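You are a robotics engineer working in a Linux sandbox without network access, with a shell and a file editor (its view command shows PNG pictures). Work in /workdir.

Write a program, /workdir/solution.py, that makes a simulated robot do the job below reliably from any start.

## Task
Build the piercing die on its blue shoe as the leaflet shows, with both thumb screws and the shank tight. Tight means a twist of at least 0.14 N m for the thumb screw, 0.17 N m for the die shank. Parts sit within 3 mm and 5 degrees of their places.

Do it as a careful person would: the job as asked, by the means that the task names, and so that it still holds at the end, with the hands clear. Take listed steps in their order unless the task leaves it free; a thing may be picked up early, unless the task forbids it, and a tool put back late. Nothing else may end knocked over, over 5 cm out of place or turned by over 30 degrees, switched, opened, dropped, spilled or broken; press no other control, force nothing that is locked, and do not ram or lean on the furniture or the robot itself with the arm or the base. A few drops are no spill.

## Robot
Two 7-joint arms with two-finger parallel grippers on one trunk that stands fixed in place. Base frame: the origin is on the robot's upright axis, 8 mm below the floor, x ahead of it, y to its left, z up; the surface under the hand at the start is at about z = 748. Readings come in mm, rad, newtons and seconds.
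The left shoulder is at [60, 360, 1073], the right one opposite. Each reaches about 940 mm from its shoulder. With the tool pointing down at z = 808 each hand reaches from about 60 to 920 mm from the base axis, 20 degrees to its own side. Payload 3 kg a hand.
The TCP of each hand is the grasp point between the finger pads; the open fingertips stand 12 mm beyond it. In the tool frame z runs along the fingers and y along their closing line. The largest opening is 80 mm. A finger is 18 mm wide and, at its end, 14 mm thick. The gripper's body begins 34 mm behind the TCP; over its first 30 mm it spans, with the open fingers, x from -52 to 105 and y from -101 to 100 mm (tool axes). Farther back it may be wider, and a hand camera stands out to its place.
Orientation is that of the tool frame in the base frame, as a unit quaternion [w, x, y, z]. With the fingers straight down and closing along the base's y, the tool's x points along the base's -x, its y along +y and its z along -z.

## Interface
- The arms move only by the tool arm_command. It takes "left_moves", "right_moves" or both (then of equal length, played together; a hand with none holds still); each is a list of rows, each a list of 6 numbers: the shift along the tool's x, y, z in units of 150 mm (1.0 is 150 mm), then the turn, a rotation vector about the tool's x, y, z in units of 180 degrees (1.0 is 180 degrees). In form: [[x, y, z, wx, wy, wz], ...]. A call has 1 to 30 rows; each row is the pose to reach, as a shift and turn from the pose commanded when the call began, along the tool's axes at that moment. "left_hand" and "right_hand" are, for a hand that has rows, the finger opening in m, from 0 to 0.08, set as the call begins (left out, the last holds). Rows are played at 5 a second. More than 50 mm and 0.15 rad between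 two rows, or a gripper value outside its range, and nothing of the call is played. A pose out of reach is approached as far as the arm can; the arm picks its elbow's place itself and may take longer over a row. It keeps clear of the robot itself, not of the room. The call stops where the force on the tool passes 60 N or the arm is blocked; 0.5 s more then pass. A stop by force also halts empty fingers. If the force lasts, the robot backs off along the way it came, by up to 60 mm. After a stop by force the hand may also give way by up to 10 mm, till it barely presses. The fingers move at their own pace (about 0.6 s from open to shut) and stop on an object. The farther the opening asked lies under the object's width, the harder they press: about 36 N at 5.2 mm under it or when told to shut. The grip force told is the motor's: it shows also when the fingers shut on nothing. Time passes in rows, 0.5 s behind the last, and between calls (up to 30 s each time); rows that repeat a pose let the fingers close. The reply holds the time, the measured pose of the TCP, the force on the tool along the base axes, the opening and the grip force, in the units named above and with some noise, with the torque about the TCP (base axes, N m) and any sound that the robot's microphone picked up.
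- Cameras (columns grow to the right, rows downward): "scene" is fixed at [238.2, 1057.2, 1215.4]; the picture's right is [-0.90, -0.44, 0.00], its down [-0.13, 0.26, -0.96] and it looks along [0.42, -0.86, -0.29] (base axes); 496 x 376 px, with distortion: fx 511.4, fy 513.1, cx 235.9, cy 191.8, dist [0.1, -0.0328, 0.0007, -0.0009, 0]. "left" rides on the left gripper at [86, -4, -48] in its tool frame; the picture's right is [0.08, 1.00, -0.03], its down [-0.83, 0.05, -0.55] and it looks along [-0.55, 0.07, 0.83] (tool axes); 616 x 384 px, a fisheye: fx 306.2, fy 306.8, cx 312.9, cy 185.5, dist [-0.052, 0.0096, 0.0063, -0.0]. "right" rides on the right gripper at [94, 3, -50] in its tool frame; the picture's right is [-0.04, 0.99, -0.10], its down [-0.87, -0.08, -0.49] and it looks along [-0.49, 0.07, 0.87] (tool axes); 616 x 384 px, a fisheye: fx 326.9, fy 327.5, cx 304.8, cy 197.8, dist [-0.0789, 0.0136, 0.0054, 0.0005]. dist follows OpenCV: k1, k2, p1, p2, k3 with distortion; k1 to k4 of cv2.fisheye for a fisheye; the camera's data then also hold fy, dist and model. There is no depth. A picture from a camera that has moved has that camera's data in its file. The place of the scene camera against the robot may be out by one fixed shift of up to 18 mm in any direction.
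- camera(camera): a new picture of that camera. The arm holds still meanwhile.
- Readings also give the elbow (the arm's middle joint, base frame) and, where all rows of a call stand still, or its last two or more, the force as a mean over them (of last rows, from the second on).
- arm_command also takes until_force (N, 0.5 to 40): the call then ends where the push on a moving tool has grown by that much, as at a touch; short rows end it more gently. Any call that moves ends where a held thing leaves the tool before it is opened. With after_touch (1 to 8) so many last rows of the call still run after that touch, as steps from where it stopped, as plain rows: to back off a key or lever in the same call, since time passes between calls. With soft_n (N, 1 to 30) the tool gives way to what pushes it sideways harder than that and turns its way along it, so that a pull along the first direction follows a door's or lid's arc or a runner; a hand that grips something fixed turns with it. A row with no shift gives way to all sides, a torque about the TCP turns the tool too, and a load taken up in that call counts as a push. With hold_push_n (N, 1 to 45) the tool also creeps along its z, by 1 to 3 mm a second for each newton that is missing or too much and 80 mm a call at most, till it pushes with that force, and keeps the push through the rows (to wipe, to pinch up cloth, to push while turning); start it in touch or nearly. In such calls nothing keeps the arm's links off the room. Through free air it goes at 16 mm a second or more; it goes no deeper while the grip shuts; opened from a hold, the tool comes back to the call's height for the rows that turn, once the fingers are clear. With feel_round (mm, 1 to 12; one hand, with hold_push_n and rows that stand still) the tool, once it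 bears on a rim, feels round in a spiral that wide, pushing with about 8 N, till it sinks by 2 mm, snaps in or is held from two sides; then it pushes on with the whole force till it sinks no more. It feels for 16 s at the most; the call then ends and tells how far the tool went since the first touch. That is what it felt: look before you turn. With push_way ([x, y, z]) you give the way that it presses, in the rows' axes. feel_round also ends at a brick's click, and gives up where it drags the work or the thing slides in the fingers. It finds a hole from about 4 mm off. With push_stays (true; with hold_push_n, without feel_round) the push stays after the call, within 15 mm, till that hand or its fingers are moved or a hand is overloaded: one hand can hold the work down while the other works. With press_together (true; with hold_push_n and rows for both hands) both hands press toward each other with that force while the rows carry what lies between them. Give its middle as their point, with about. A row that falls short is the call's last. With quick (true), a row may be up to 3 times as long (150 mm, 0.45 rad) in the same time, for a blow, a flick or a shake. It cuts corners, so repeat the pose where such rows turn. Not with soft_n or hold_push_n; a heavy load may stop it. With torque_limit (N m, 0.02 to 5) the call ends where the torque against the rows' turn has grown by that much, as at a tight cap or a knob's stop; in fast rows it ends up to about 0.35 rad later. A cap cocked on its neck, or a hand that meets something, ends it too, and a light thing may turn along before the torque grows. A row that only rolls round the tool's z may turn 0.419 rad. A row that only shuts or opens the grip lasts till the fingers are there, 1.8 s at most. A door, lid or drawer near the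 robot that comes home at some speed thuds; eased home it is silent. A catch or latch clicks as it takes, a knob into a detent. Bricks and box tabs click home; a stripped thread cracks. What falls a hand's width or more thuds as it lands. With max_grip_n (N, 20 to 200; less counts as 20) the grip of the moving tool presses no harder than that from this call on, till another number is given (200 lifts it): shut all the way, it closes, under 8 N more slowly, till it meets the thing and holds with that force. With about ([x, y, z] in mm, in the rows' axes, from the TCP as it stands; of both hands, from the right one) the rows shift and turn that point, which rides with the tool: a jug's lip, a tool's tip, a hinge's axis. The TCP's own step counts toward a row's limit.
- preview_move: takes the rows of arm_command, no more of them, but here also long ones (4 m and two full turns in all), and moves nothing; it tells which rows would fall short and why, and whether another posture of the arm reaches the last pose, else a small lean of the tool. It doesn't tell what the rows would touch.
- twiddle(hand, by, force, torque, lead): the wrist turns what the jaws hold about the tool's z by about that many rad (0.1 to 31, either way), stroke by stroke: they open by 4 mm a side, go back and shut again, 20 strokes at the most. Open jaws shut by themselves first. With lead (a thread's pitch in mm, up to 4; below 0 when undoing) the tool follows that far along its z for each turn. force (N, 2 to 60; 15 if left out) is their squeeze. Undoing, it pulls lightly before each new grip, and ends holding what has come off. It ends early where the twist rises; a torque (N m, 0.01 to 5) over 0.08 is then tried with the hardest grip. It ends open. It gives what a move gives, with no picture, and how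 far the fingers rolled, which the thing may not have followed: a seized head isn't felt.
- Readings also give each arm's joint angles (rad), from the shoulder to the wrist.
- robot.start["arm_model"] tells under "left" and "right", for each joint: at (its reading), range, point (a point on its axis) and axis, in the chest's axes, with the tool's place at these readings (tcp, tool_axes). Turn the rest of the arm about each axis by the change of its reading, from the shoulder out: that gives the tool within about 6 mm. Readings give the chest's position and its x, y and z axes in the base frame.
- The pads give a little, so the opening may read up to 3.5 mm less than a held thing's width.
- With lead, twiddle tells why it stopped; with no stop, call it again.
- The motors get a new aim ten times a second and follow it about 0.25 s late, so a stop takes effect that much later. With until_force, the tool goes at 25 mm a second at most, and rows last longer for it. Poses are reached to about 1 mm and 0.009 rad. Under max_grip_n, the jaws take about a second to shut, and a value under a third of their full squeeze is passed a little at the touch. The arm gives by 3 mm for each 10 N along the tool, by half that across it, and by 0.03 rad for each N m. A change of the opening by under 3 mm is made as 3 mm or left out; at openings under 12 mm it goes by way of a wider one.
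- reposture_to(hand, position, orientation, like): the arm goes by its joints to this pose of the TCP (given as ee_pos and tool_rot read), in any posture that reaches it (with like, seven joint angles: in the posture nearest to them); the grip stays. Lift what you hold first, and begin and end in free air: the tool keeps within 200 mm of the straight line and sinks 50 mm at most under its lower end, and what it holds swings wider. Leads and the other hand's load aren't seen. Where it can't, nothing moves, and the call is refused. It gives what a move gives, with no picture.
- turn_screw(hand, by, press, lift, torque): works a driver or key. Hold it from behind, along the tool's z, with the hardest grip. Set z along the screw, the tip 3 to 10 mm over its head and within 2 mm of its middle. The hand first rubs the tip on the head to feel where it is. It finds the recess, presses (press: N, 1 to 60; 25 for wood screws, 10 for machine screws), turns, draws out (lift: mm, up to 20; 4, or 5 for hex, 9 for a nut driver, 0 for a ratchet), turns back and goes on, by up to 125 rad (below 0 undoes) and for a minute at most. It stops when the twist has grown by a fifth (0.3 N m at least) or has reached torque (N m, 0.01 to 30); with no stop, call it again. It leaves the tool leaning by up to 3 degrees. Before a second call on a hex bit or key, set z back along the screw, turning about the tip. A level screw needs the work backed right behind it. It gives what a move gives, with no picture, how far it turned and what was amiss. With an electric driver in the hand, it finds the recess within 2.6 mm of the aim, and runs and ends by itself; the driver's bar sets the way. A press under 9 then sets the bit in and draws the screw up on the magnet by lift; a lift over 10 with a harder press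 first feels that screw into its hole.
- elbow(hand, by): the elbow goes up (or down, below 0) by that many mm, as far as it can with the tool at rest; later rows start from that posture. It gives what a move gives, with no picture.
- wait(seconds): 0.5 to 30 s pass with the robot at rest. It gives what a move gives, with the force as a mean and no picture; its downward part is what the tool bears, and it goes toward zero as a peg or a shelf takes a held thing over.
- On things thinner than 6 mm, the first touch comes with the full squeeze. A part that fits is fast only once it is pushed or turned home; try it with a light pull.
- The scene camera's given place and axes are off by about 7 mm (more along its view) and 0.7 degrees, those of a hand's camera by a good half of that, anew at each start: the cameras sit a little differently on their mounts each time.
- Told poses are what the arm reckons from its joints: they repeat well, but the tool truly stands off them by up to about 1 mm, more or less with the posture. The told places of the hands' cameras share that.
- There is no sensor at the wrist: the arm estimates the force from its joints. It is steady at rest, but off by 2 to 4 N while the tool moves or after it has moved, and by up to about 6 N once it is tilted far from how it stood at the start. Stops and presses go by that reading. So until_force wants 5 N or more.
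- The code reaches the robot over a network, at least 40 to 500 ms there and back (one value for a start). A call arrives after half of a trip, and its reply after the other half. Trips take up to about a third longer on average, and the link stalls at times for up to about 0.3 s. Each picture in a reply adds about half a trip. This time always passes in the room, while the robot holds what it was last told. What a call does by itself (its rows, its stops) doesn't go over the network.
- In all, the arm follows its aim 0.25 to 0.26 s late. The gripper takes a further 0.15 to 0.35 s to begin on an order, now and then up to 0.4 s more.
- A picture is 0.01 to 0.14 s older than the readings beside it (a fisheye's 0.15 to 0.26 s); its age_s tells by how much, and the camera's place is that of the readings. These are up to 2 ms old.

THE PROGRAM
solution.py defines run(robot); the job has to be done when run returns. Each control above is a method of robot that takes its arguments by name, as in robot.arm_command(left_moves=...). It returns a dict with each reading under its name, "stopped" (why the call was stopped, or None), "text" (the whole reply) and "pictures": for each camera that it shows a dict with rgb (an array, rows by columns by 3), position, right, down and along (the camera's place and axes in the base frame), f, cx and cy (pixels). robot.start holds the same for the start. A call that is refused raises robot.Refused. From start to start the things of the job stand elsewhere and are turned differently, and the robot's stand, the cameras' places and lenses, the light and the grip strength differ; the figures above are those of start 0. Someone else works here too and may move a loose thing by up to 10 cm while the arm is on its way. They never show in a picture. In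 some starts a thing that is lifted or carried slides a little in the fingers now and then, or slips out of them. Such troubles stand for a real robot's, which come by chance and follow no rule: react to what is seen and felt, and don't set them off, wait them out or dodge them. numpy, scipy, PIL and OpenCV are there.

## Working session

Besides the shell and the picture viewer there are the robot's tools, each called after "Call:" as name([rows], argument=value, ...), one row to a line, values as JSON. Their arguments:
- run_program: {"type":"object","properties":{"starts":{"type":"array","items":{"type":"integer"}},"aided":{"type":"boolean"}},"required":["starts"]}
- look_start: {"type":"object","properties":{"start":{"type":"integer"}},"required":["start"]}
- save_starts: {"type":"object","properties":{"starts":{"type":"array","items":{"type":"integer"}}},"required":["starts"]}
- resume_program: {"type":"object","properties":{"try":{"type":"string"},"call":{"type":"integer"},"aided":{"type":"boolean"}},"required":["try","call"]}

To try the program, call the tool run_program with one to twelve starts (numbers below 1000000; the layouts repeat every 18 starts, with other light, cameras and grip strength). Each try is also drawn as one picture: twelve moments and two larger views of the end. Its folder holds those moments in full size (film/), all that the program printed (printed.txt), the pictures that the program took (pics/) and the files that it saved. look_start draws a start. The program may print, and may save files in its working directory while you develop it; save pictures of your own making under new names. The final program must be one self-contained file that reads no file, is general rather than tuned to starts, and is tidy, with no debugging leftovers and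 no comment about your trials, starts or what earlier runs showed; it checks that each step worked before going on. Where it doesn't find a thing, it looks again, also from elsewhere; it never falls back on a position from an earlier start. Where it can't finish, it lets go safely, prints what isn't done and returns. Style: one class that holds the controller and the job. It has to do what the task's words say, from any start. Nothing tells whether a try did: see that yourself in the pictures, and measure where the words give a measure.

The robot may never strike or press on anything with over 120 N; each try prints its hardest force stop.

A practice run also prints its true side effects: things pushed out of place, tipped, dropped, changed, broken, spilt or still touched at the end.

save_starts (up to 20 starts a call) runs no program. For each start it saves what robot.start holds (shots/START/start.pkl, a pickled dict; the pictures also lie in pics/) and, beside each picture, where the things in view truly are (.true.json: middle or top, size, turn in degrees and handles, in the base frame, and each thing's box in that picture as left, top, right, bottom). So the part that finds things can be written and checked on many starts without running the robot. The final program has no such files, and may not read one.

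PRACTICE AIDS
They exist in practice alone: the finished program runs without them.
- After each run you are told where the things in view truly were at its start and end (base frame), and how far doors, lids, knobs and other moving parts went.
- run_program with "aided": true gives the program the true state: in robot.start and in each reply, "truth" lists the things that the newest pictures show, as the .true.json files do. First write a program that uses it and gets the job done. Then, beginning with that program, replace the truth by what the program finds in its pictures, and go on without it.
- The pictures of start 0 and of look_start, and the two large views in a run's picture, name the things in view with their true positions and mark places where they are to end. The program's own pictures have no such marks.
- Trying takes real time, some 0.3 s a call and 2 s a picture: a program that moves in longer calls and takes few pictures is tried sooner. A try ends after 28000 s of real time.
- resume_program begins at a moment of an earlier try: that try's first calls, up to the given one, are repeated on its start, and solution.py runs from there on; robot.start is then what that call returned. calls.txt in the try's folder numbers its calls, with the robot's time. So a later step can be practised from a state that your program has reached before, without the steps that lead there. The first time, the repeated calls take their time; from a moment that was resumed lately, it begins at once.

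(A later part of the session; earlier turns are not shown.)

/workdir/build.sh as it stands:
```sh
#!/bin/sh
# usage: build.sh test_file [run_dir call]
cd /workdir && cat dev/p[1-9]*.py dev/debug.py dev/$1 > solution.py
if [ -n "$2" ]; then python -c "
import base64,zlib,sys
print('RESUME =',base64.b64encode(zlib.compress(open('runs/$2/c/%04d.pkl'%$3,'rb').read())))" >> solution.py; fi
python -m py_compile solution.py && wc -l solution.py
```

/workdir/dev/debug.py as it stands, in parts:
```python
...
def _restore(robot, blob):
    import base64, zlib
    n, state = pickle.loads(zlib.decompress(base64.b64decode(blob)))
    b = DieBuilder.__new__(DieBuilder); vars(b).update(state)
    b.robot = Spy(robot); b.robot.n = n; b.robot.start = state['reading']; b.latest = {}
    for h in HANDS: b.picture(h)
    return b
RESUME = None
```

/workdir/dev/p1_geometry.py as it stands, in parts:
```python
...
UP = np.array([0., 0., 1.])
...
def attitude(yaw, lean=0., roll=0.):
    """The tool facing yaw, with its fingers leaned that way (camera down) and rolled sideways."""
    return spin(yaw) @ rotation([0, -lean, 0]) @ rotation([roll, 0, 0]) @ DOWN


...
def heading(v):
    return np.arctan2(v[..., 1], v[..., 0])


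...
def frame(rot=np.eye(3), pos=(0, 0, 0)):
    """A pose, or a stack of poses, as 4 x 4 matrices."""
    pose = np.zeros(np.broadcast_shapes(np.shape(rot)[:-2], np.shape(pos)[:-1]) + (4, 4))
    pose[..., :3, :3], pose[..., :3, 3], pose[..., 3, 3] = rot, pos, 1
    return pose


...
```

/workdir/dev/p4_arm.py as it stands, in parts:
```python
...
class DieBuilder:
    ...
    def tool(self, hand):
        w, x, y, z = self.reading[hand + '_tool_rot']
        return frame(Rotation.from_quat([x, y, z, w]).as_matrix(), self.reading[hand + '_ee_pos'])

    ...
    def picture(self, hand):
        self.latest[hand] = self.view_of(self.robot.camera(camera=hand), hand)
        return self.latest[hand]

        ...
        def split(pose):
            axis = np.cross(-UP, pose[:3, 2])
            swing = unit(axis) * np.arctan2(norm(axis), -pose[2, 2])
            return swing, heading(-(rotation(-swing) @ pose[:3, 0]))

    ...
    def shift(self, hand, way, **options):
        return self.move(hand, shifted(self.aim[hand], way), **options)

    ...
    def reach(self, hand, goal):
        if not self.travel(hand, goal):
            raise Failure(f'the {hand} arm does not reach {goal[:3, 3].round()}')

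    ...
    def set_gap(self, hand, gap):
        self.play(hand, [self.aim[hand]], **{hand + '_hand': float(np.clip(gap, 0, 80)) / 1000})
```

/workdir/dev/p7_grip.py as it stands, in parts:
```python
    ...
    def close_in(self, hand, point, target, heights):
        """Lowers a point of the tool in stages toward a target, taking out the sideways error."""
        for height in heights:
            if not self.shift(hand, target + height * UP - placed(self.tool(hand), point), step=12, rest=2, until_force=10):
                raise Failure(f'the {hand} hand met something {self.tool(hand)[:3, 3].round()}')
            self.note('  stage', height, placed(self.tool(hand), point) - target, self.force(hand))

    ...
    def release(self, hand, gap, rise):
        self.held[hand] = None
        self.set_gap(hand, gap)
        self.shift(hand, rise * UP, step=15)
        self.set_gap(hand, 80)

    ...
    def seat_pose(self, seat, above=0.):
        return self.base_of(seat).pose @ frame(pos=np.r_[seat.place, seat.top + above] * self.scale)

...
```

View /workdir/tmp/a.png

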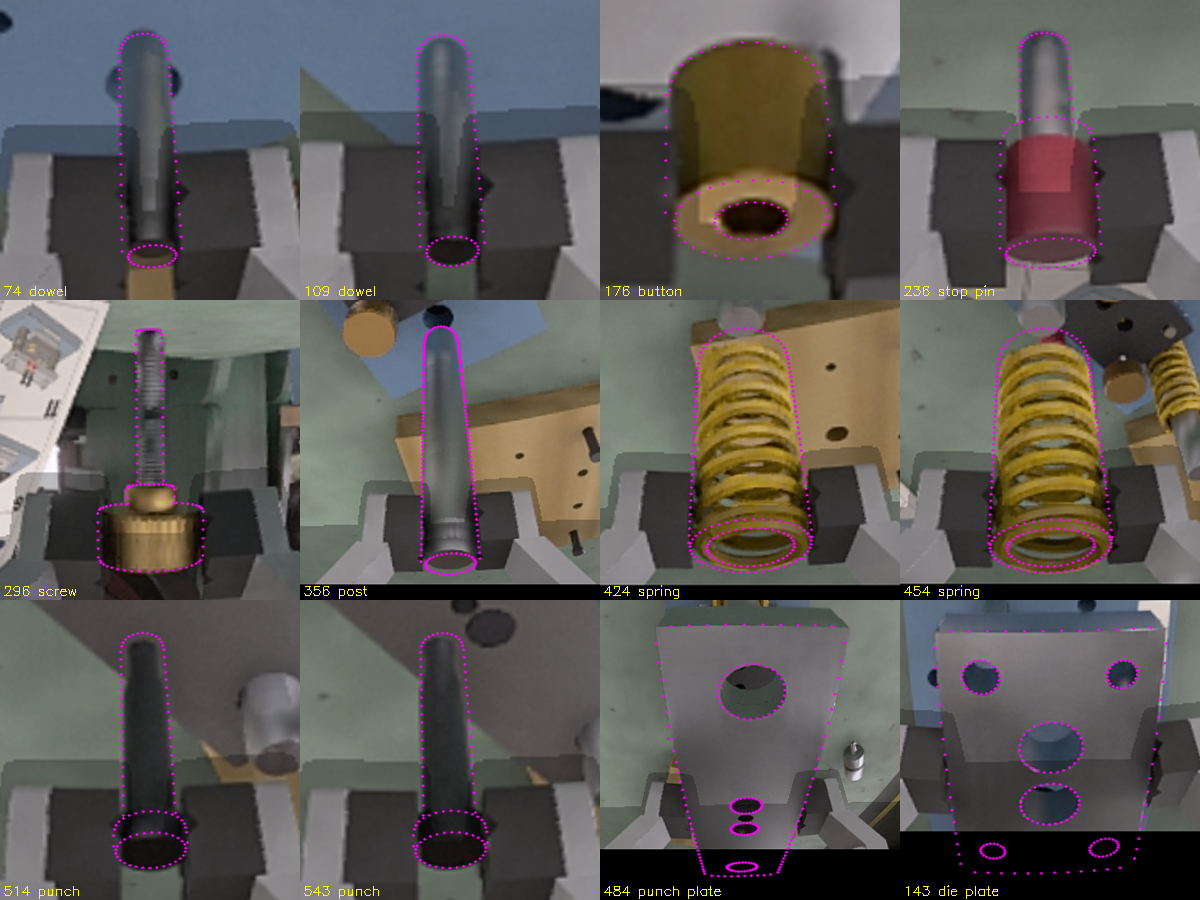

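```bash
cd /workdir; cat > dev/t_tw.py <<'EOF'

def run(robot):
    b = _restore(robot, RESUME)
    h = 'right'
    try:
        for j, seat in enumerate([s for s in b.seats if s.kind == 'screw']):
            top = b.seat_pose(seat, 4)[:3, 3]
            b.set_gap(h, 34)
            b.reach(h, frame(attitude(-0.4), top + 60 * UP))
            if j == 0:
                for name, way, kw in [('still', (0, 0, 0), {})] * 3 + [('down', (0, 0, -3), {})] * 5 + [('x', (0.3, 0, -1), {})] * 3 + [('-x', (-0.3, 0, -1), {})] * 3 + [('y', (0, 0.3, -1), {})] * 3 + [('-y', (0, -0.3, -1), {})] * 3 + [('uf', (0, 0, -3), dict(until_force=10))] * 3:
                    b.shift(h, np.array(way, float), step=12, rest=2, **kw)
                    b.note(name, b.tool(h)[:3, 3] - b.aim[h][:3, 3])
            b.close_in(h, np.zeros(3), top + 1 * UP, (15, 3, 0))
            for i in range(4):
                b.reading = b.robot.twiddle(hand=h, by=31, force=15, torque=0.22, lead=1.0)
                b.note('tw', b.tool(h)[:3, 3] - top, heading(-b.tool(h)[:3, 0]), [l for l in b.reading['text'].split('\n') if l.split(':')[0] not in b.robot.start], [k for k in b.reading if k not in b.robot.start])
                b.aim[h] = b.tool(h)
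                b.picture(h)
                b.note([(t['name'], t['foot_top_z'], t['yaw']) for t in b.robot.truth if 'screw' in t['name'] or 'strip' in t['name'] or 'button' in t['name']])
                if b.reading['stopped']: break
            b.release(h, 34, 40)
    except Exception:
        b.note(traceback.format_exc())
EOF
./build.sh t_tw.py 016_start181 338
```

```text
1325 solution.py
```

Call:
resume_program(try="016_start181", call=338, aided=true)

```text
start 181: the program ran to its end; ended at 657 s after 46 calls; force stops 0; side effects: none; picture: runs/017_start181/film.png
truly, at the start (base frame, mm): dowel pin middle [693.0, 12.0, 753.0], turned 164.0 degrees; guide post middle [747.0, 32.0, 789.0], turned 11.0 degrees; dowel pin middle [681.0, -30.0, 753.0], turned -98.0 degrees; guide post middle [733.0, -17.0, 789.0], turned 0.0 degrees; die plate middle [850.0, -179.0, 738.0], turned 147.0 degrees; die button middle [628.0, 136.0, 738.0], turned 67.0 degrees; die button middle [634.0, -167.0, 738.0], turned -4.0 degrees; stripper plate middle [586.0, -283.0, 735.0], turned 47.0 degrees; lift spring middle [671.0, -387.0, 760.0], turned -88.0 degrees; lift spring middle [822.0, -297.0, 760.0], turned -89.0 degrees; punch plate middle [791.0, -408.0, 737.0], turned 61.0 degrees; headed punch middle [705.0, 54.0, 755.0], turned -94.0 degrees; headed punch middle [668.0, -72.0, 755.0], turned 7.0 degrees; top plate middle [586.0, -547.0, 736.0], turned -127.0 degrees; stop pin middle [602.0, 120.0, 748.0], turned 174.0 degrees; thumb screw middle [501.0, -271.0, 740.0], turned 48.0 degrees
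truly, at the end (base frame, mm): dowel pin middle [731.0, -272.0, 760.0], turned 59.0 degrees; guide post middle [747.0, 30.0, 789.0], turned 12.0 degrees; dowel pin middle [700.0, -219.0, 762.0], turned 162.0 degrees; guide post middle [733.0, -19.0, 789.0], turned 1.0 degrees; die plate middle [716.0, -246.0, 760.0], turned 92.0 degrees; die button middle [715.0, -237.0, 769.0], turned 119.0 degrees; die button middle [716.0, -254.0, 762.0], turned 86.0 degrees; stripper plate middle [810.0, -192.0, 735.0], turned 127.0 degrees; lift spring middle [671.0, -387.0, 760.0], turned -88.0 degrees; lift spring middle [822.0, -297.0, 760.0], turned -89.0 degrees; punch plate middle [791.0, -408.0, 737.0], turned 61.0 degrees; headed punch middle [705.0, 52.0, 755.0], turned -94.0 degrees; headed punch middle [668.0, -74.0, 755.0], turned 7.0 degrees; top plate middle [586.0, -547.0, 736.0], turned -127.0 degrees; stop pin middle [821.0, -275.0, 737.0], turned -41.0 degrees; thumb screw middle [512.0, -265.0, 737.0], turned 67.0 degrees
```

```bash
cd /workdir; cat runs/017*/log.txt | cut -c1-700
```

```text
[344 t603 r468] still [-0.09  0.3   0.17]
[345 t604 r468] still [-0.09  0.3   0.17]
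[346 t606 r469] still [-0.09  0.3   0.17]
[347 t607 r470] down [-0.29  0.3  -0.03]
[348 t608 r470] down [-0.09  0.2   0.07]
[349 t609 r471] down [-0.39  0.4   0.47]
[350 t610 r472] down [-0.39  0.4   0.47]
[351 t611 r472] down [-0.09  0.4  -0.23]
[352 t612 r473] x [-0.49  0.5  -0.03]
[353 t614 r474] x [ 0.21  0.7  -0.03]
[354 t615 r474] x [ 0.01 -0.1   0.07]
[355 t616 r475] -x [ 0.31 -0.3   0.07]
[356 t617 r476] -x [0.11 0.   0.47]
[357 t618 r476] -x [ 0.31 -0.3   0.37]
[358 t619 r477] y [0.21 0.5  0.47]
[359 t620 r478] y [0.11 0.4  0.47]
[360 t622 r479] y [0.21 0.1  0.57]
[361 t623 r479] -y [0.11 0.2  0.47]
[362 t624 r480] -y [0.21 0.4  0.37]
[363 t625 r481] -y [0.21 0.8  0.77]
[364 t626 r481] uf [-0.09  0.2   0.07]
[365 t627 r482] uf [-0.19  0.2   0.47]
[366 t628 r483] uf [-0.29  0.1   0.67]
[367 t630 r484]   stage 15 [-0.2   0.35 14.8 ] [-1.9  0.1 -0.8]
[368 t631 r486]   stage 3 [-0.1  -0.45  3.9 ] [-1.7  1.8  2.1]
[369 t633 r490]   stage 0 [1.4  0.35 2.7 ] [-1.9  1.4  6.4]
[370 t636 r496] tw [0.3  0.45 2.7 ] -0.405 ['fingers rolled: 0.0', 'strokes: 0'] ['fingers rolled', 'strokes']
[371 t636 r497] [('die button', [762.0, 777.0], 119.0), ('die button', [754.0, 769.0], 86.0), ('stripper plate', [730.0, 740.0], 127.0), ('thumb screw', [721.0, 754.0], 67.0)]
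[377 t647 r503]   stage 15 [ 0.26 -0.16 15.5 ] [-1.   0.   0.6]
[378 t649 r504]   stage 3 [0.16 0.14 2.9 ] [-0.2  0.3  0.1]
[379 t650 r505]   stage 0 [-0.74 -0.06 -0.1 ] [ 0.   0.2 -0.5]
[380 t654 r507] tw [-0.54  0.04  1.  ] -0.397 ['fingers rolled: 0.0', 'strokes: 0'] ['fingers rolled', 'strokes']
[381 t654 r508] [('die button', [762.0, 777.0], 119.0), ('die button', [754.0, 769.0], 86.0), ('stripper plate', [730.0, 740.0], 127.0), ('thumb screw', [721.0, 754.0], 67.0)]
```

```bash
cd /workdir/dev; wc -l *.py; cat build.sh lg; cat p1_geometry.py p2_vision.py
```

```text
   32 base.py
   38 ctl.py
   52 debug.py
   76 lib.py
  177 p1_geometry.py
  203 p2_vision.py
  239 p3_fit.py
  225 p4_arm.py
   69 p5_look.py
  144 p6_survey.py
  191 p7_grip.py
   18 sheet.py
   31 t_close.py
   15 t_job.py
   17 t_survey.py
   24 t_tw.py
 1551 total
"""Builds the piercing die D-33 with two arms, their hand cameras and their sense of force.

Lengths are in mm and angles in rad. A thing's frame lies in the middle of its upper face or
end, with z pointing out of it. The sizes below are nominal: one common scale is measured on
the shoe.
"""
from functools import cache
from itertools import product
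from types import SimpleNamespace as Record

import cv2
import numpy as np
from scipy.optimize import least_squares
from scipy.spatial.transform import Rotation

# ---------------------------------------------------------------------------- the parts

POST_SEATS = [(-60, 0), (60, 0)]
DOWEL_SEATS = [(-29, -16), (29, 16)]
SCREW_SEATS = [(-29, 16), (29, -16)]
PUNCH_SEATS = [(-9.5, 0), (9.5, 0)]
STOP_SEAT = (0, 39)
LABEL = np.array([(x, -42, 0) for x in range(-24, 25, 2)])      # marks the front of the shoe
PIN_SLOTS = [(x, -30) for x in (-70.5, -23.5, 23.5, 70.5)]     # in the wooden block
POST_SLOTS = [(-60.5, 20), (-5.5, 20)]
SLOT_DEPTH = 20


def bores(seats, diameter):
    return [(x, y, diameter / 2) for x, y in seats]


def slab(size, colour, holes):
    return Record(round=False, size=np.array(size, float), length=size[2], colour=colour,
                  holes=np.array(holes, float))


def turned(*steps, bore=0., chamfer=0.8):
    """A round part: from its top down, the (length, diameter, colour) of each step."""
    ends = np.cumsum([0] + [step[0] for step in steps])
    return Record(round=True, length=ends[-1], radius=steps[0][1] / 2, bore=bore / 2, chamfer=chamfer,
                  steps=[(-a, -b, s[1] / 2, s[2]) for a, b, s in zip(ends, ends[1:], steps)])


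CORNER_HOLES = bores(DOWEL_SEATS, 8.4) + bores(SCREW_SEATS, 7)
SHAPES = {
    'shoe': slab((190, 100, 24), 'blue', bores(POST_SEATS, 16) + bores(SCREW_SEATS, 6.4)
                 + bores(DOWEL_SEATS + [STOP_SEAT], 8)),
    'block': slab((190, 200, 24), 'wood', bores([(-70.5, -75), (-23.5, -75), (59.5, 20)], 6.4)
                  + bores([(23.5, -75)], 9)),
    'die plate': slab((80, 52, 16), 'grey', CORNER_HOLES + bores(PUNCH_SEATS, 15.3)),
    'stripper': slab((80, 52, 11), 'grey', CORNER_HOLES + bores(PUNCH_SEATS, 9)),
    'punch plate': slab((156, 44, 14), 'grey', bores(POST_SEATS, 16.6) + bores(PUNCH_SEATS, 11.4)),
    'top plate': slab((156, 44, 12), 'blue', bores(POST_SEATS, 16.6) + bores([(0, 0)], 7.2)),
    'dowel': turned((41, 8, 'steel')),
    'post': turned((118, 16, 'steel'), chamfer=1.2),
    'punch': turned((4, 11, 'black'), (42, 8, 'black'), chamfer=0.3),
    'button': turned((16, 15, 'yellow'), bore=6.4),
    'stop pin': turned((20, 14, 'red'), (18, 8, 'steel')),
    'spring': turned((64, 27, 'yellow'), bore=19, chamfer=0.3),
    'screw': turned((12, 22, 'yellow'), (5, 10, 'yellow'), (33, 5.4, 'steel')),
    'shank': turned((20, 25, 'steel'), (6, 25, 'black'), (14, 25, 'steel'), (17, 5.4, 'steel'), chamfer=1.5),
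}

# The leaflet's steps: the part, its seats and the slab that they are measured from; then, over
# that slab, the height of the seated part's top, the height at which its foot meets the guiding
# hole or pin, and how far short of its seat the fingers may have to let go of it.
STEPS = [
    ('dowel', DOWEL_SEATS, 'shoe', 27, 0, 0),
    ('die plate', [(0, 0)], 'shoe', 16, 27, 0),
    ('button', PUNCH_SEATS, 'die plate', 0, 0, 9),
    ('stop pin', [STOP_SEAT], 'shoe', 20, 0, 3),
    ('stripper', [(0, 0)], 'die plate', 11, 11, 3),
    ('screw', SCREW_SEATS, 'stripper', 17, 0, 12),
    ('post', POST_SEATS, 'shoe', 98, 0, 0),
    ('spring', POST_SEATS, 'shoe', 64, 98, 8),
    ('punch plate', [(0, 0)], 'shoe', 78, 98, 0),
    ('punch', PUNCH_SEATS, 'punch plate', 0, 0, 12),
    ('top plate', [(0, 0)], 'punch plate', 12, 20, 2),
    ('shank', [(0, 0)], 'top plate', 40, 0, 5),
]
SEARCH_ORDER = [('punch plate', 'top plate'), ('die plate', 'stripper'), ('spring',), ('post',), ('screw',),
                ('stop pin',), ('shank',), ('button',), ('punch',), ('dowel',)]
WORK_AREA = (400, -680), (1120, 680)
LEAFLET_HALF_WIDTH = 215
LEAFLET_SLOPE = 0.42            # how far the leaflet leans back for each mm of height

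# ---------------------------------------------------------------------------- geometry

HANDS = ('left', 'right')
OTHER = {'left': 'right', 'right': 'left'}
SIDE = {'left': 1, 'right': -1}
UP = np.array([0., 0., 1.])
DOWN = np.diag([-1., 1., -1.])  # the tool with its fingers straight down
FINGERTIP = 12.                 # how far the fingertips stand beyond the TCP


def rotation(vector):
    return Rotation.from_rotvec(vector).as_matrix()


def rotvec(matrix):
    return Rotation.from_matrix(matrix).as_rotvec()


def spin(angle):
    return rotation(np.multiply.outer(angle, UP))


def attitude(yaw, lean=0., roll=0.):
    """The tool facing yaw, with its fingers leaned that way (camera down) and rolled sideways."""
    return spin(yaw) @ rotation([0, -lean, 0]) @ rotation([roll, 0, 0]) @ DOWN


def wrap(angle):
    return (angle + np.pi) % (2 * np.pi) - np.pi


def norm(v):
    return np.linalg.norm(v, axis=-1)


def unit(v):
    return v / np.maximum(norm(v), 1e-9)[..., None]


def heading(v):
    return np.arctan2(v[..., 1], v[..., 0])


def ramp(x, low, high):
    return np.clip((x - low) / (high - low), 0, 1)


def frame(rot=np.eye(3), pos=(0, 0, 0)):
    """A pose, or a stack of poses, as 4 x 4 matrices."""
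    pose = np.zeros(np.broadcast_shapes(np.shape(rot)[:-2], np.shape(pos)[:-1]) + (4, 4))
    pose[..., :3, :3], pose[..., :3, 3], pose[..., 3, 3] = rot, pos, 1
    return pose


def shifted(pose, shift):
    return frame(pose[..., :3, :3], pose[..., :3, 3] + shift)


def placed(pose, points):
    return np.asarray(points, float) @ pose[:3, :3].T + pose[:3, 3]


def circle(radius, count, z=0.):
    a = np.arange(count) * 2 * np.pi / count
    return np.c_[radius * np.cos(a), radius * np.sin(a), np.full(count, z)]


def lattice(xs, ys, zs=(0.,)):
    return np.array(list(product(xs, ys, zs)), float).reshape(-1, 3)


def span(low, high, step):
    return np.linspace(low, high, int(np.ceil(abs(high - low) / step)) + 1)


def rim(half_x, half_y, step, z=0.):
    return np.vstack([lattice(span(-half_x, half_x, step), (-half_y, half_y), [z]),
                      lattice((-half_x, half_x), span(-half_y, half_y, step)[1:-1], [z])])


def hand_boxes(gap):
    """The hand as boxes (x range, y range, z range) in the tool frame, pads first."""
    g = gap / 2
    finger = [((-9, 9), (g, g + 14), (-7, FINGERTIP)), ((-10, 10), (g + 8, g + 19), (-15, -7)),
              ((-11, 11), (g + 10, g + 26), (-34, -15))]
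    boxes = [(x, sorted((s * y[0], s * y[1])), z) for x, y, z in finger for s in (1, -1)]
    return boxes + [((-22, 22), (-102, 102), (-50, -34)), ((-32, 32), (-104, 104), (-110, -50)),
                    ((-53, -22), (-17, 17), (-82, -45)), ((32, 80), (-10, 10), (-100, -66)),
                    ((74, 112), (-20, 20), (-86, -46))]


# ---------------------------------------------------------------------------- pictures

def project(view, points, camera=None):
    """Pixels of base frame points in a hand camera's fisheye picture."""
    camera = view.camera if camera is None else camera
    return to_pixels(view, (np.asarray(points, float) - camera[:3, 3]) @ camera[:3, :3])


def to_pixels(view, local):
    radius = np.hypot(local[..., 0], local[..., 1]) + 1e-9
    angle = np.arctan2(radius, local[..., 2])
    bent = angle * np.polyval([*view.dist[::-1], 1], np.minimum(angle, 1.3) ** 2)
    return local[..., :2] * (bent / radius)[..., None] * view.focal + view.centre


def sample(image, pixels):
    pixels = pixels.astype(np.float32)
    return cv2.remap(image, pixels[..., 0], pixels[..., 1], cv2.INTER_LINEAR)


def blank_out(mask, pixels, margin):
    hull = cv2.convexHull(np.clip(pixels, -2000, 2000).round().astype(np.int32))
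    cv2.fillConvexPoly(mask, hull, 0)
    cv2.polylines(mask, [hull], True, 0, 2 * margin + 1)


def shades(rgb):
    """Brightness and two colour differences for finding edges, and their usual slope from grain."""
    r, g, b = np.moveaxis(np.sqrt(rgb.astype(np.float32) + 4), 2, 0)
    image = cv2.GaussianBlur(np.dstack([(r + g + b) / 3, 2 * (r - g), 1.5 * (b - g)]), (0, 0), 0.85)
    return image, np.median(norm(np.gradient(image[60:-60, 100:-100], axis=1)))


def make_view(picture, hand, tool, gap, correction=None):
    """A picture with its lens, its told pose and a mask of what the hand leaves free."""
    axes = np.array([picture['right'], picture['down'], picture['along']], float).T
    told = frame(Rotation.from_matrix(axes).as_matrix(), picture['position'])
    view = Record(hand=hand, tool=tool, gap=gap, told=told, camera=told, rgb=picture['rgb'],
                  dist=np.array(picture['dist']), focal=np.array([picture['f'], picture['fy']]),
                  centre=np.array([picture['cx'], picture['cy']]))
    if correction is not None:
        view.camera = calibrated(view, correction)
    view.free = free_of_hand(view, gap)
    view.shades, view.grain = shades(view.rgb)
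    view.colours = colours(view)
    return view


def free_of_hand(view, gap):
    """A mask of the lens's circle less the fingers at an opening."""
    rows, columns = np.indices(view.rgb.shape[:2])
    mask = (np.hypot(columns - view.centre[0], rows - view.centre[1]) < 308).astype(np.float32)
    for box in hand_boxes(gap)[:7]:
        corners = lattice(*(np.linspace(*side, 5) for side in box))
        blank_out(mask, project(view, placed(view.tool, corners)), 16 if view.camera is view.told else 4)
    return mask


def tones(view):
    """Red against green, blue against green and brightness, all as logarithms."""
    log = np.log(cv2.GaussianBlur(view.rgb.astype(np.float32), (0, 0), 0.8) + 8)
    return np.dstack([log[..., 0] - log[..., 1], log[..., 2] - log[..., 1], log[..., 1]])


def bench_tone(tone, free):
    """The commonest greenish tone in a picture."""
    values = tone[::4, ::4][free[::4, ::4] > 0]
    values = values[values[:, 2] > 3.7]
    greenness = values[:, 0] + values[:, 1]
    green = (greenness < -0.12) & (np.abs(values[:, 0] - values[:, 1]) < 0.38)
    middle = np.median(values[green] if green.sum() > 50 else values, axis=0)
    for _ in range(4):
        weight = np.exp(-norm(values[:, :2] - middle[:2]) ** 2 / 0.005) + 1e-12
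        middle = weight @ values / weight.sum()
    return middle


def colours(view):
    """How much each pixel looks like each material, judged against the green bench."""
    tone = tones(view)
    r, b, light = np.moveaxis(tone - bench_tone(tone, view.free).astype(np.float32), 2, 0)
    red = ramp(r, 0.65, 0.85)
    yellow = ramp(-b, 0.33, 0.55) * ramp(r, 0.1, 0.2) * (1 - red)
    plain = 1 - ramp(np.abs(r - b), 0.2, 0.32)
    grey = ramp(r + b, 0.1, 0.22) * plain
    bench = (1 - ramp(np.hypot(r, b), 0.08, 0.17)) * ramp(light, -1, -0.7)
    local = light - cv2.blur(light * bench, (61, 61)) / (cv2.blur(bench, (61, 61)) + 1e-3)
    return {'bench': bench, 'red': red, 'yellow': yellow,
            'blue': ramp(b - r, 0.2, 0.32), 'grey': grey, 'light': light,
            'wood': ramp(r, 0.2, 0.3) * ramp(r - b, 0.25, 0.4) * (1 - ramp(-b, 0.5, 0.7)) * (1 - red),
            'steel': np.maximum(grey, plain * ramp(np.abs(local), 0.2, 0.4)),
            'black': ramp(-light, 0.35, 0.7) * ramp(r + b, 0, 0.15),
            'paper': grey * ramp(light, 0, 0.25)}


# ---------------------------------------------------------------------------- finding things

def resting_tilts(kind):
    """How a part can rest: upright, on its side and, where its ends differ, on its head."""
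    shape = SHAPES[kind]
    return [0, np.pi / 2, np.pi][:1 if not shape.round else 2 if len(shape.steps) == 1 else 3]


def resting_pose(kind, tilt, scale, x, y, level, yaw):
    """The pose of a thing at rest with its middle over (x, y); lying, its top points to yaw."""
    shape = SHAPES[kind]
    rot = spin(yaw) @ rotation([0, tilt, 0])
    height = shape.radius if tilt == np.pi / 2 else shape.length / 2
    return frame(rot, (x, y, level) + scale * (height * UP + rot[:, 2] * shape.length / 2))


def stencil(kind, tilt, scale, ground='bench'):
    """A thing seen from above: groups of (material, heights, points about its middle)."""
    if kind == 'leaflet':
        xs = np.linspace(-1, 1, 24) * (LEAFLET_HALF_WIDTH - 10)
        ends = np.array([-1, 1]) * (LEAFLET_HALF_WIDTH + 20)
        return [('paper', (6,), lattice(xs, [6 * LEAFLET_SLOPE])),
                ('paper', (70,), lattice(xs, [70 * LEAFLET_SLOPE])),
                ('around ' + ground, (0,), np.vstack([lattice(xs, [-6]), lattice(ends, [0, 3, 6])]))]
    shape = SHAPES[kind]
    top = shape.length * scale
    if not shape.round:
        x, y = shape.size[:2] * scale / 2
        return [(shape.colour, (top,), rim(x - 4, y - 4, x / 6)),
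                ('around ' + ground, (0, top), rim(x + 5, y + 5, x / 6)),
                ('hole', (top,), np.vstack([circle(max(r - 3.5, 0), 4) + (u, v, 0)
                                            for u, v, r in shape.holes * scale]))]
    radius = shape.radius * scale
    steps = [(a * scale, b * scale, r * scale, colour) for a, b, r, colour in shape.steps]
    if tilt != np.pi / 2:
        _, end, r, colour = steps[0]
        return [(colour, (2, -end - 2) if tilt else (top - 2, top + end + 2), circle(0.7 * r, 12)),
                ('around ' + ground, (0, top), circle(radius + 4, 16))]
    groups = [(colour, (radius,), lattice(top / 2 + span(a - 2, b + 2, 4), np.array([-1, 0, 1]) * max(r - 4, 0) * 0.7))
              for a, b, r, colour in steps if a - b > 5 or len(steps) < 3]
    around = [lattice(top / 2 + span(a - 3, b + 3, 5), (-r - 5, r + 5)) for a, b, r, _ in steps]
    around.append(lattice((-top / 2 - 6, top / 2 + 6), (-3, 0, 3)))
    return groups + [('around ' + ground, (radius,), np.vstack(around))]


def plan_view(views, low, high, level, cell=2.):
    """The pictures merged into maps of a level patch; layer() gives the map of one material."""
    grid = np.stack(np.meshgrid(np.arange(low[0], high[0], cell), np.arange(low[1], high[1], cell),
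                                [level], indexing='ij'), -1)[:, :, 0]
    coarse = cv2.resize(grid, (grid.shape[1] // 3, grid.shape[0] // 3))
    layers = {}

    def one_view(view, material, height):
        points = coarse + UP * height
        ray = view.camera[:3, 3] - points
        pixels, weight = (cv2.resize(values.astype(np.float32), grid.shape[1::-1]) for values in
                          (project(view, points), unit(ray)[..., 2] ** 3 * 300 / norm(ray)))
        weight = weight * sample(view.free, pixels)
        if material != 'hole':
            return sample(view.colours[material], pixels), weight
        brush = np.ones((int(20 / cell) | 1,) * 2)
        dip = cv2.morphologyEx(sample(view.colours['light'], pixels), cv2.MORPH_BLACKHAT, brush)
        return ramp(dip, 0.08, 0.35), weight

    def layer(material, heights):
        """A thing's own material shows at all of its heights, that around it at one at least."""
        key = material, tuple(np.round(heights))
        if key not in layers:
            merge, unseen = (np.max, 0.6) if material.startswith('around') else (np.min, 0.2)
            total, weights = 0.01 * unseen, 0.01
            for view in views:
                values, weight = zip(*(one_view(view, material.split()[-1], h) for h in heights))
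                total, weights = total + np.min(weight, 0) * merge(values, 0), weights + np.min(weight, 0)
            layers[key] = total / weights
        return layers[key]

    return Record(layer=layer, grid=grid, cell=cell)


def matches(plan, groups, yaws, count, allowed=True):
    """The best places (score, x, y, yaw) for a stencil among the allowed cells of a plan."""
    maps = [plan.layer(material, heights) for material, heights, _ in groups]
    extent = max(norm(points).max() for _, _, points in groups)
    stride = 2 if extent > 150 else 1
    near = int(norm(groups[0][2]).min() / plan.cell) + 2
    likely = (cv2.dilate(maps[0], np.ones((2 * near + 1,) * 2)) > 0.35) & allowed
    cells = np.argwhere(likely[::stride, ::stride]) * stride
    pad = int(extent / plan.cell) + 2
    steps = (maps[0].shape[1] + 2 * pad, 1)
    maps = [np.pad(values, pad, constant_values=0.2).ravel() for values in maps]
    index = (cells + pad) @ steps
    best, best_yaw = np.zeros(len(cells)), np.zeros(len(cells))
    for yaw in yaws:
        alive, score = np.arange(len(cells)), np.ones(len(cells))
        for values, (material, _, points) in zip(maps, groups):
            offsets = np.round((points @ spin(yaw).T)[:, :2] / plan.cell).astype(int) @ steps
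            share = sum(values[index[alive] + offset] for offset in offsets) / len(offsets)
            score = score * (share ** 2 if material.startswith('around') else share)
            alive, score = alive[score > 0.06], score[score > 0.06]
        better = score > best[alive]
        best[alive[better]], best_yaw[alive[better]] = score[better], yaw
    found = []
    while len(found) < count and best.max(initial=0) > 0:
        i = best.argmax()
        found.append((best[i], *plan.grid[tuple(cells[i])][:2], best_yaw[i]))
        best[norm(cells - cells[i]) * plan.cell < max(12, extent / 2)] = 0
    return foundcat: build.sh: No such file or directory
cat: lg: No such file or directory
```

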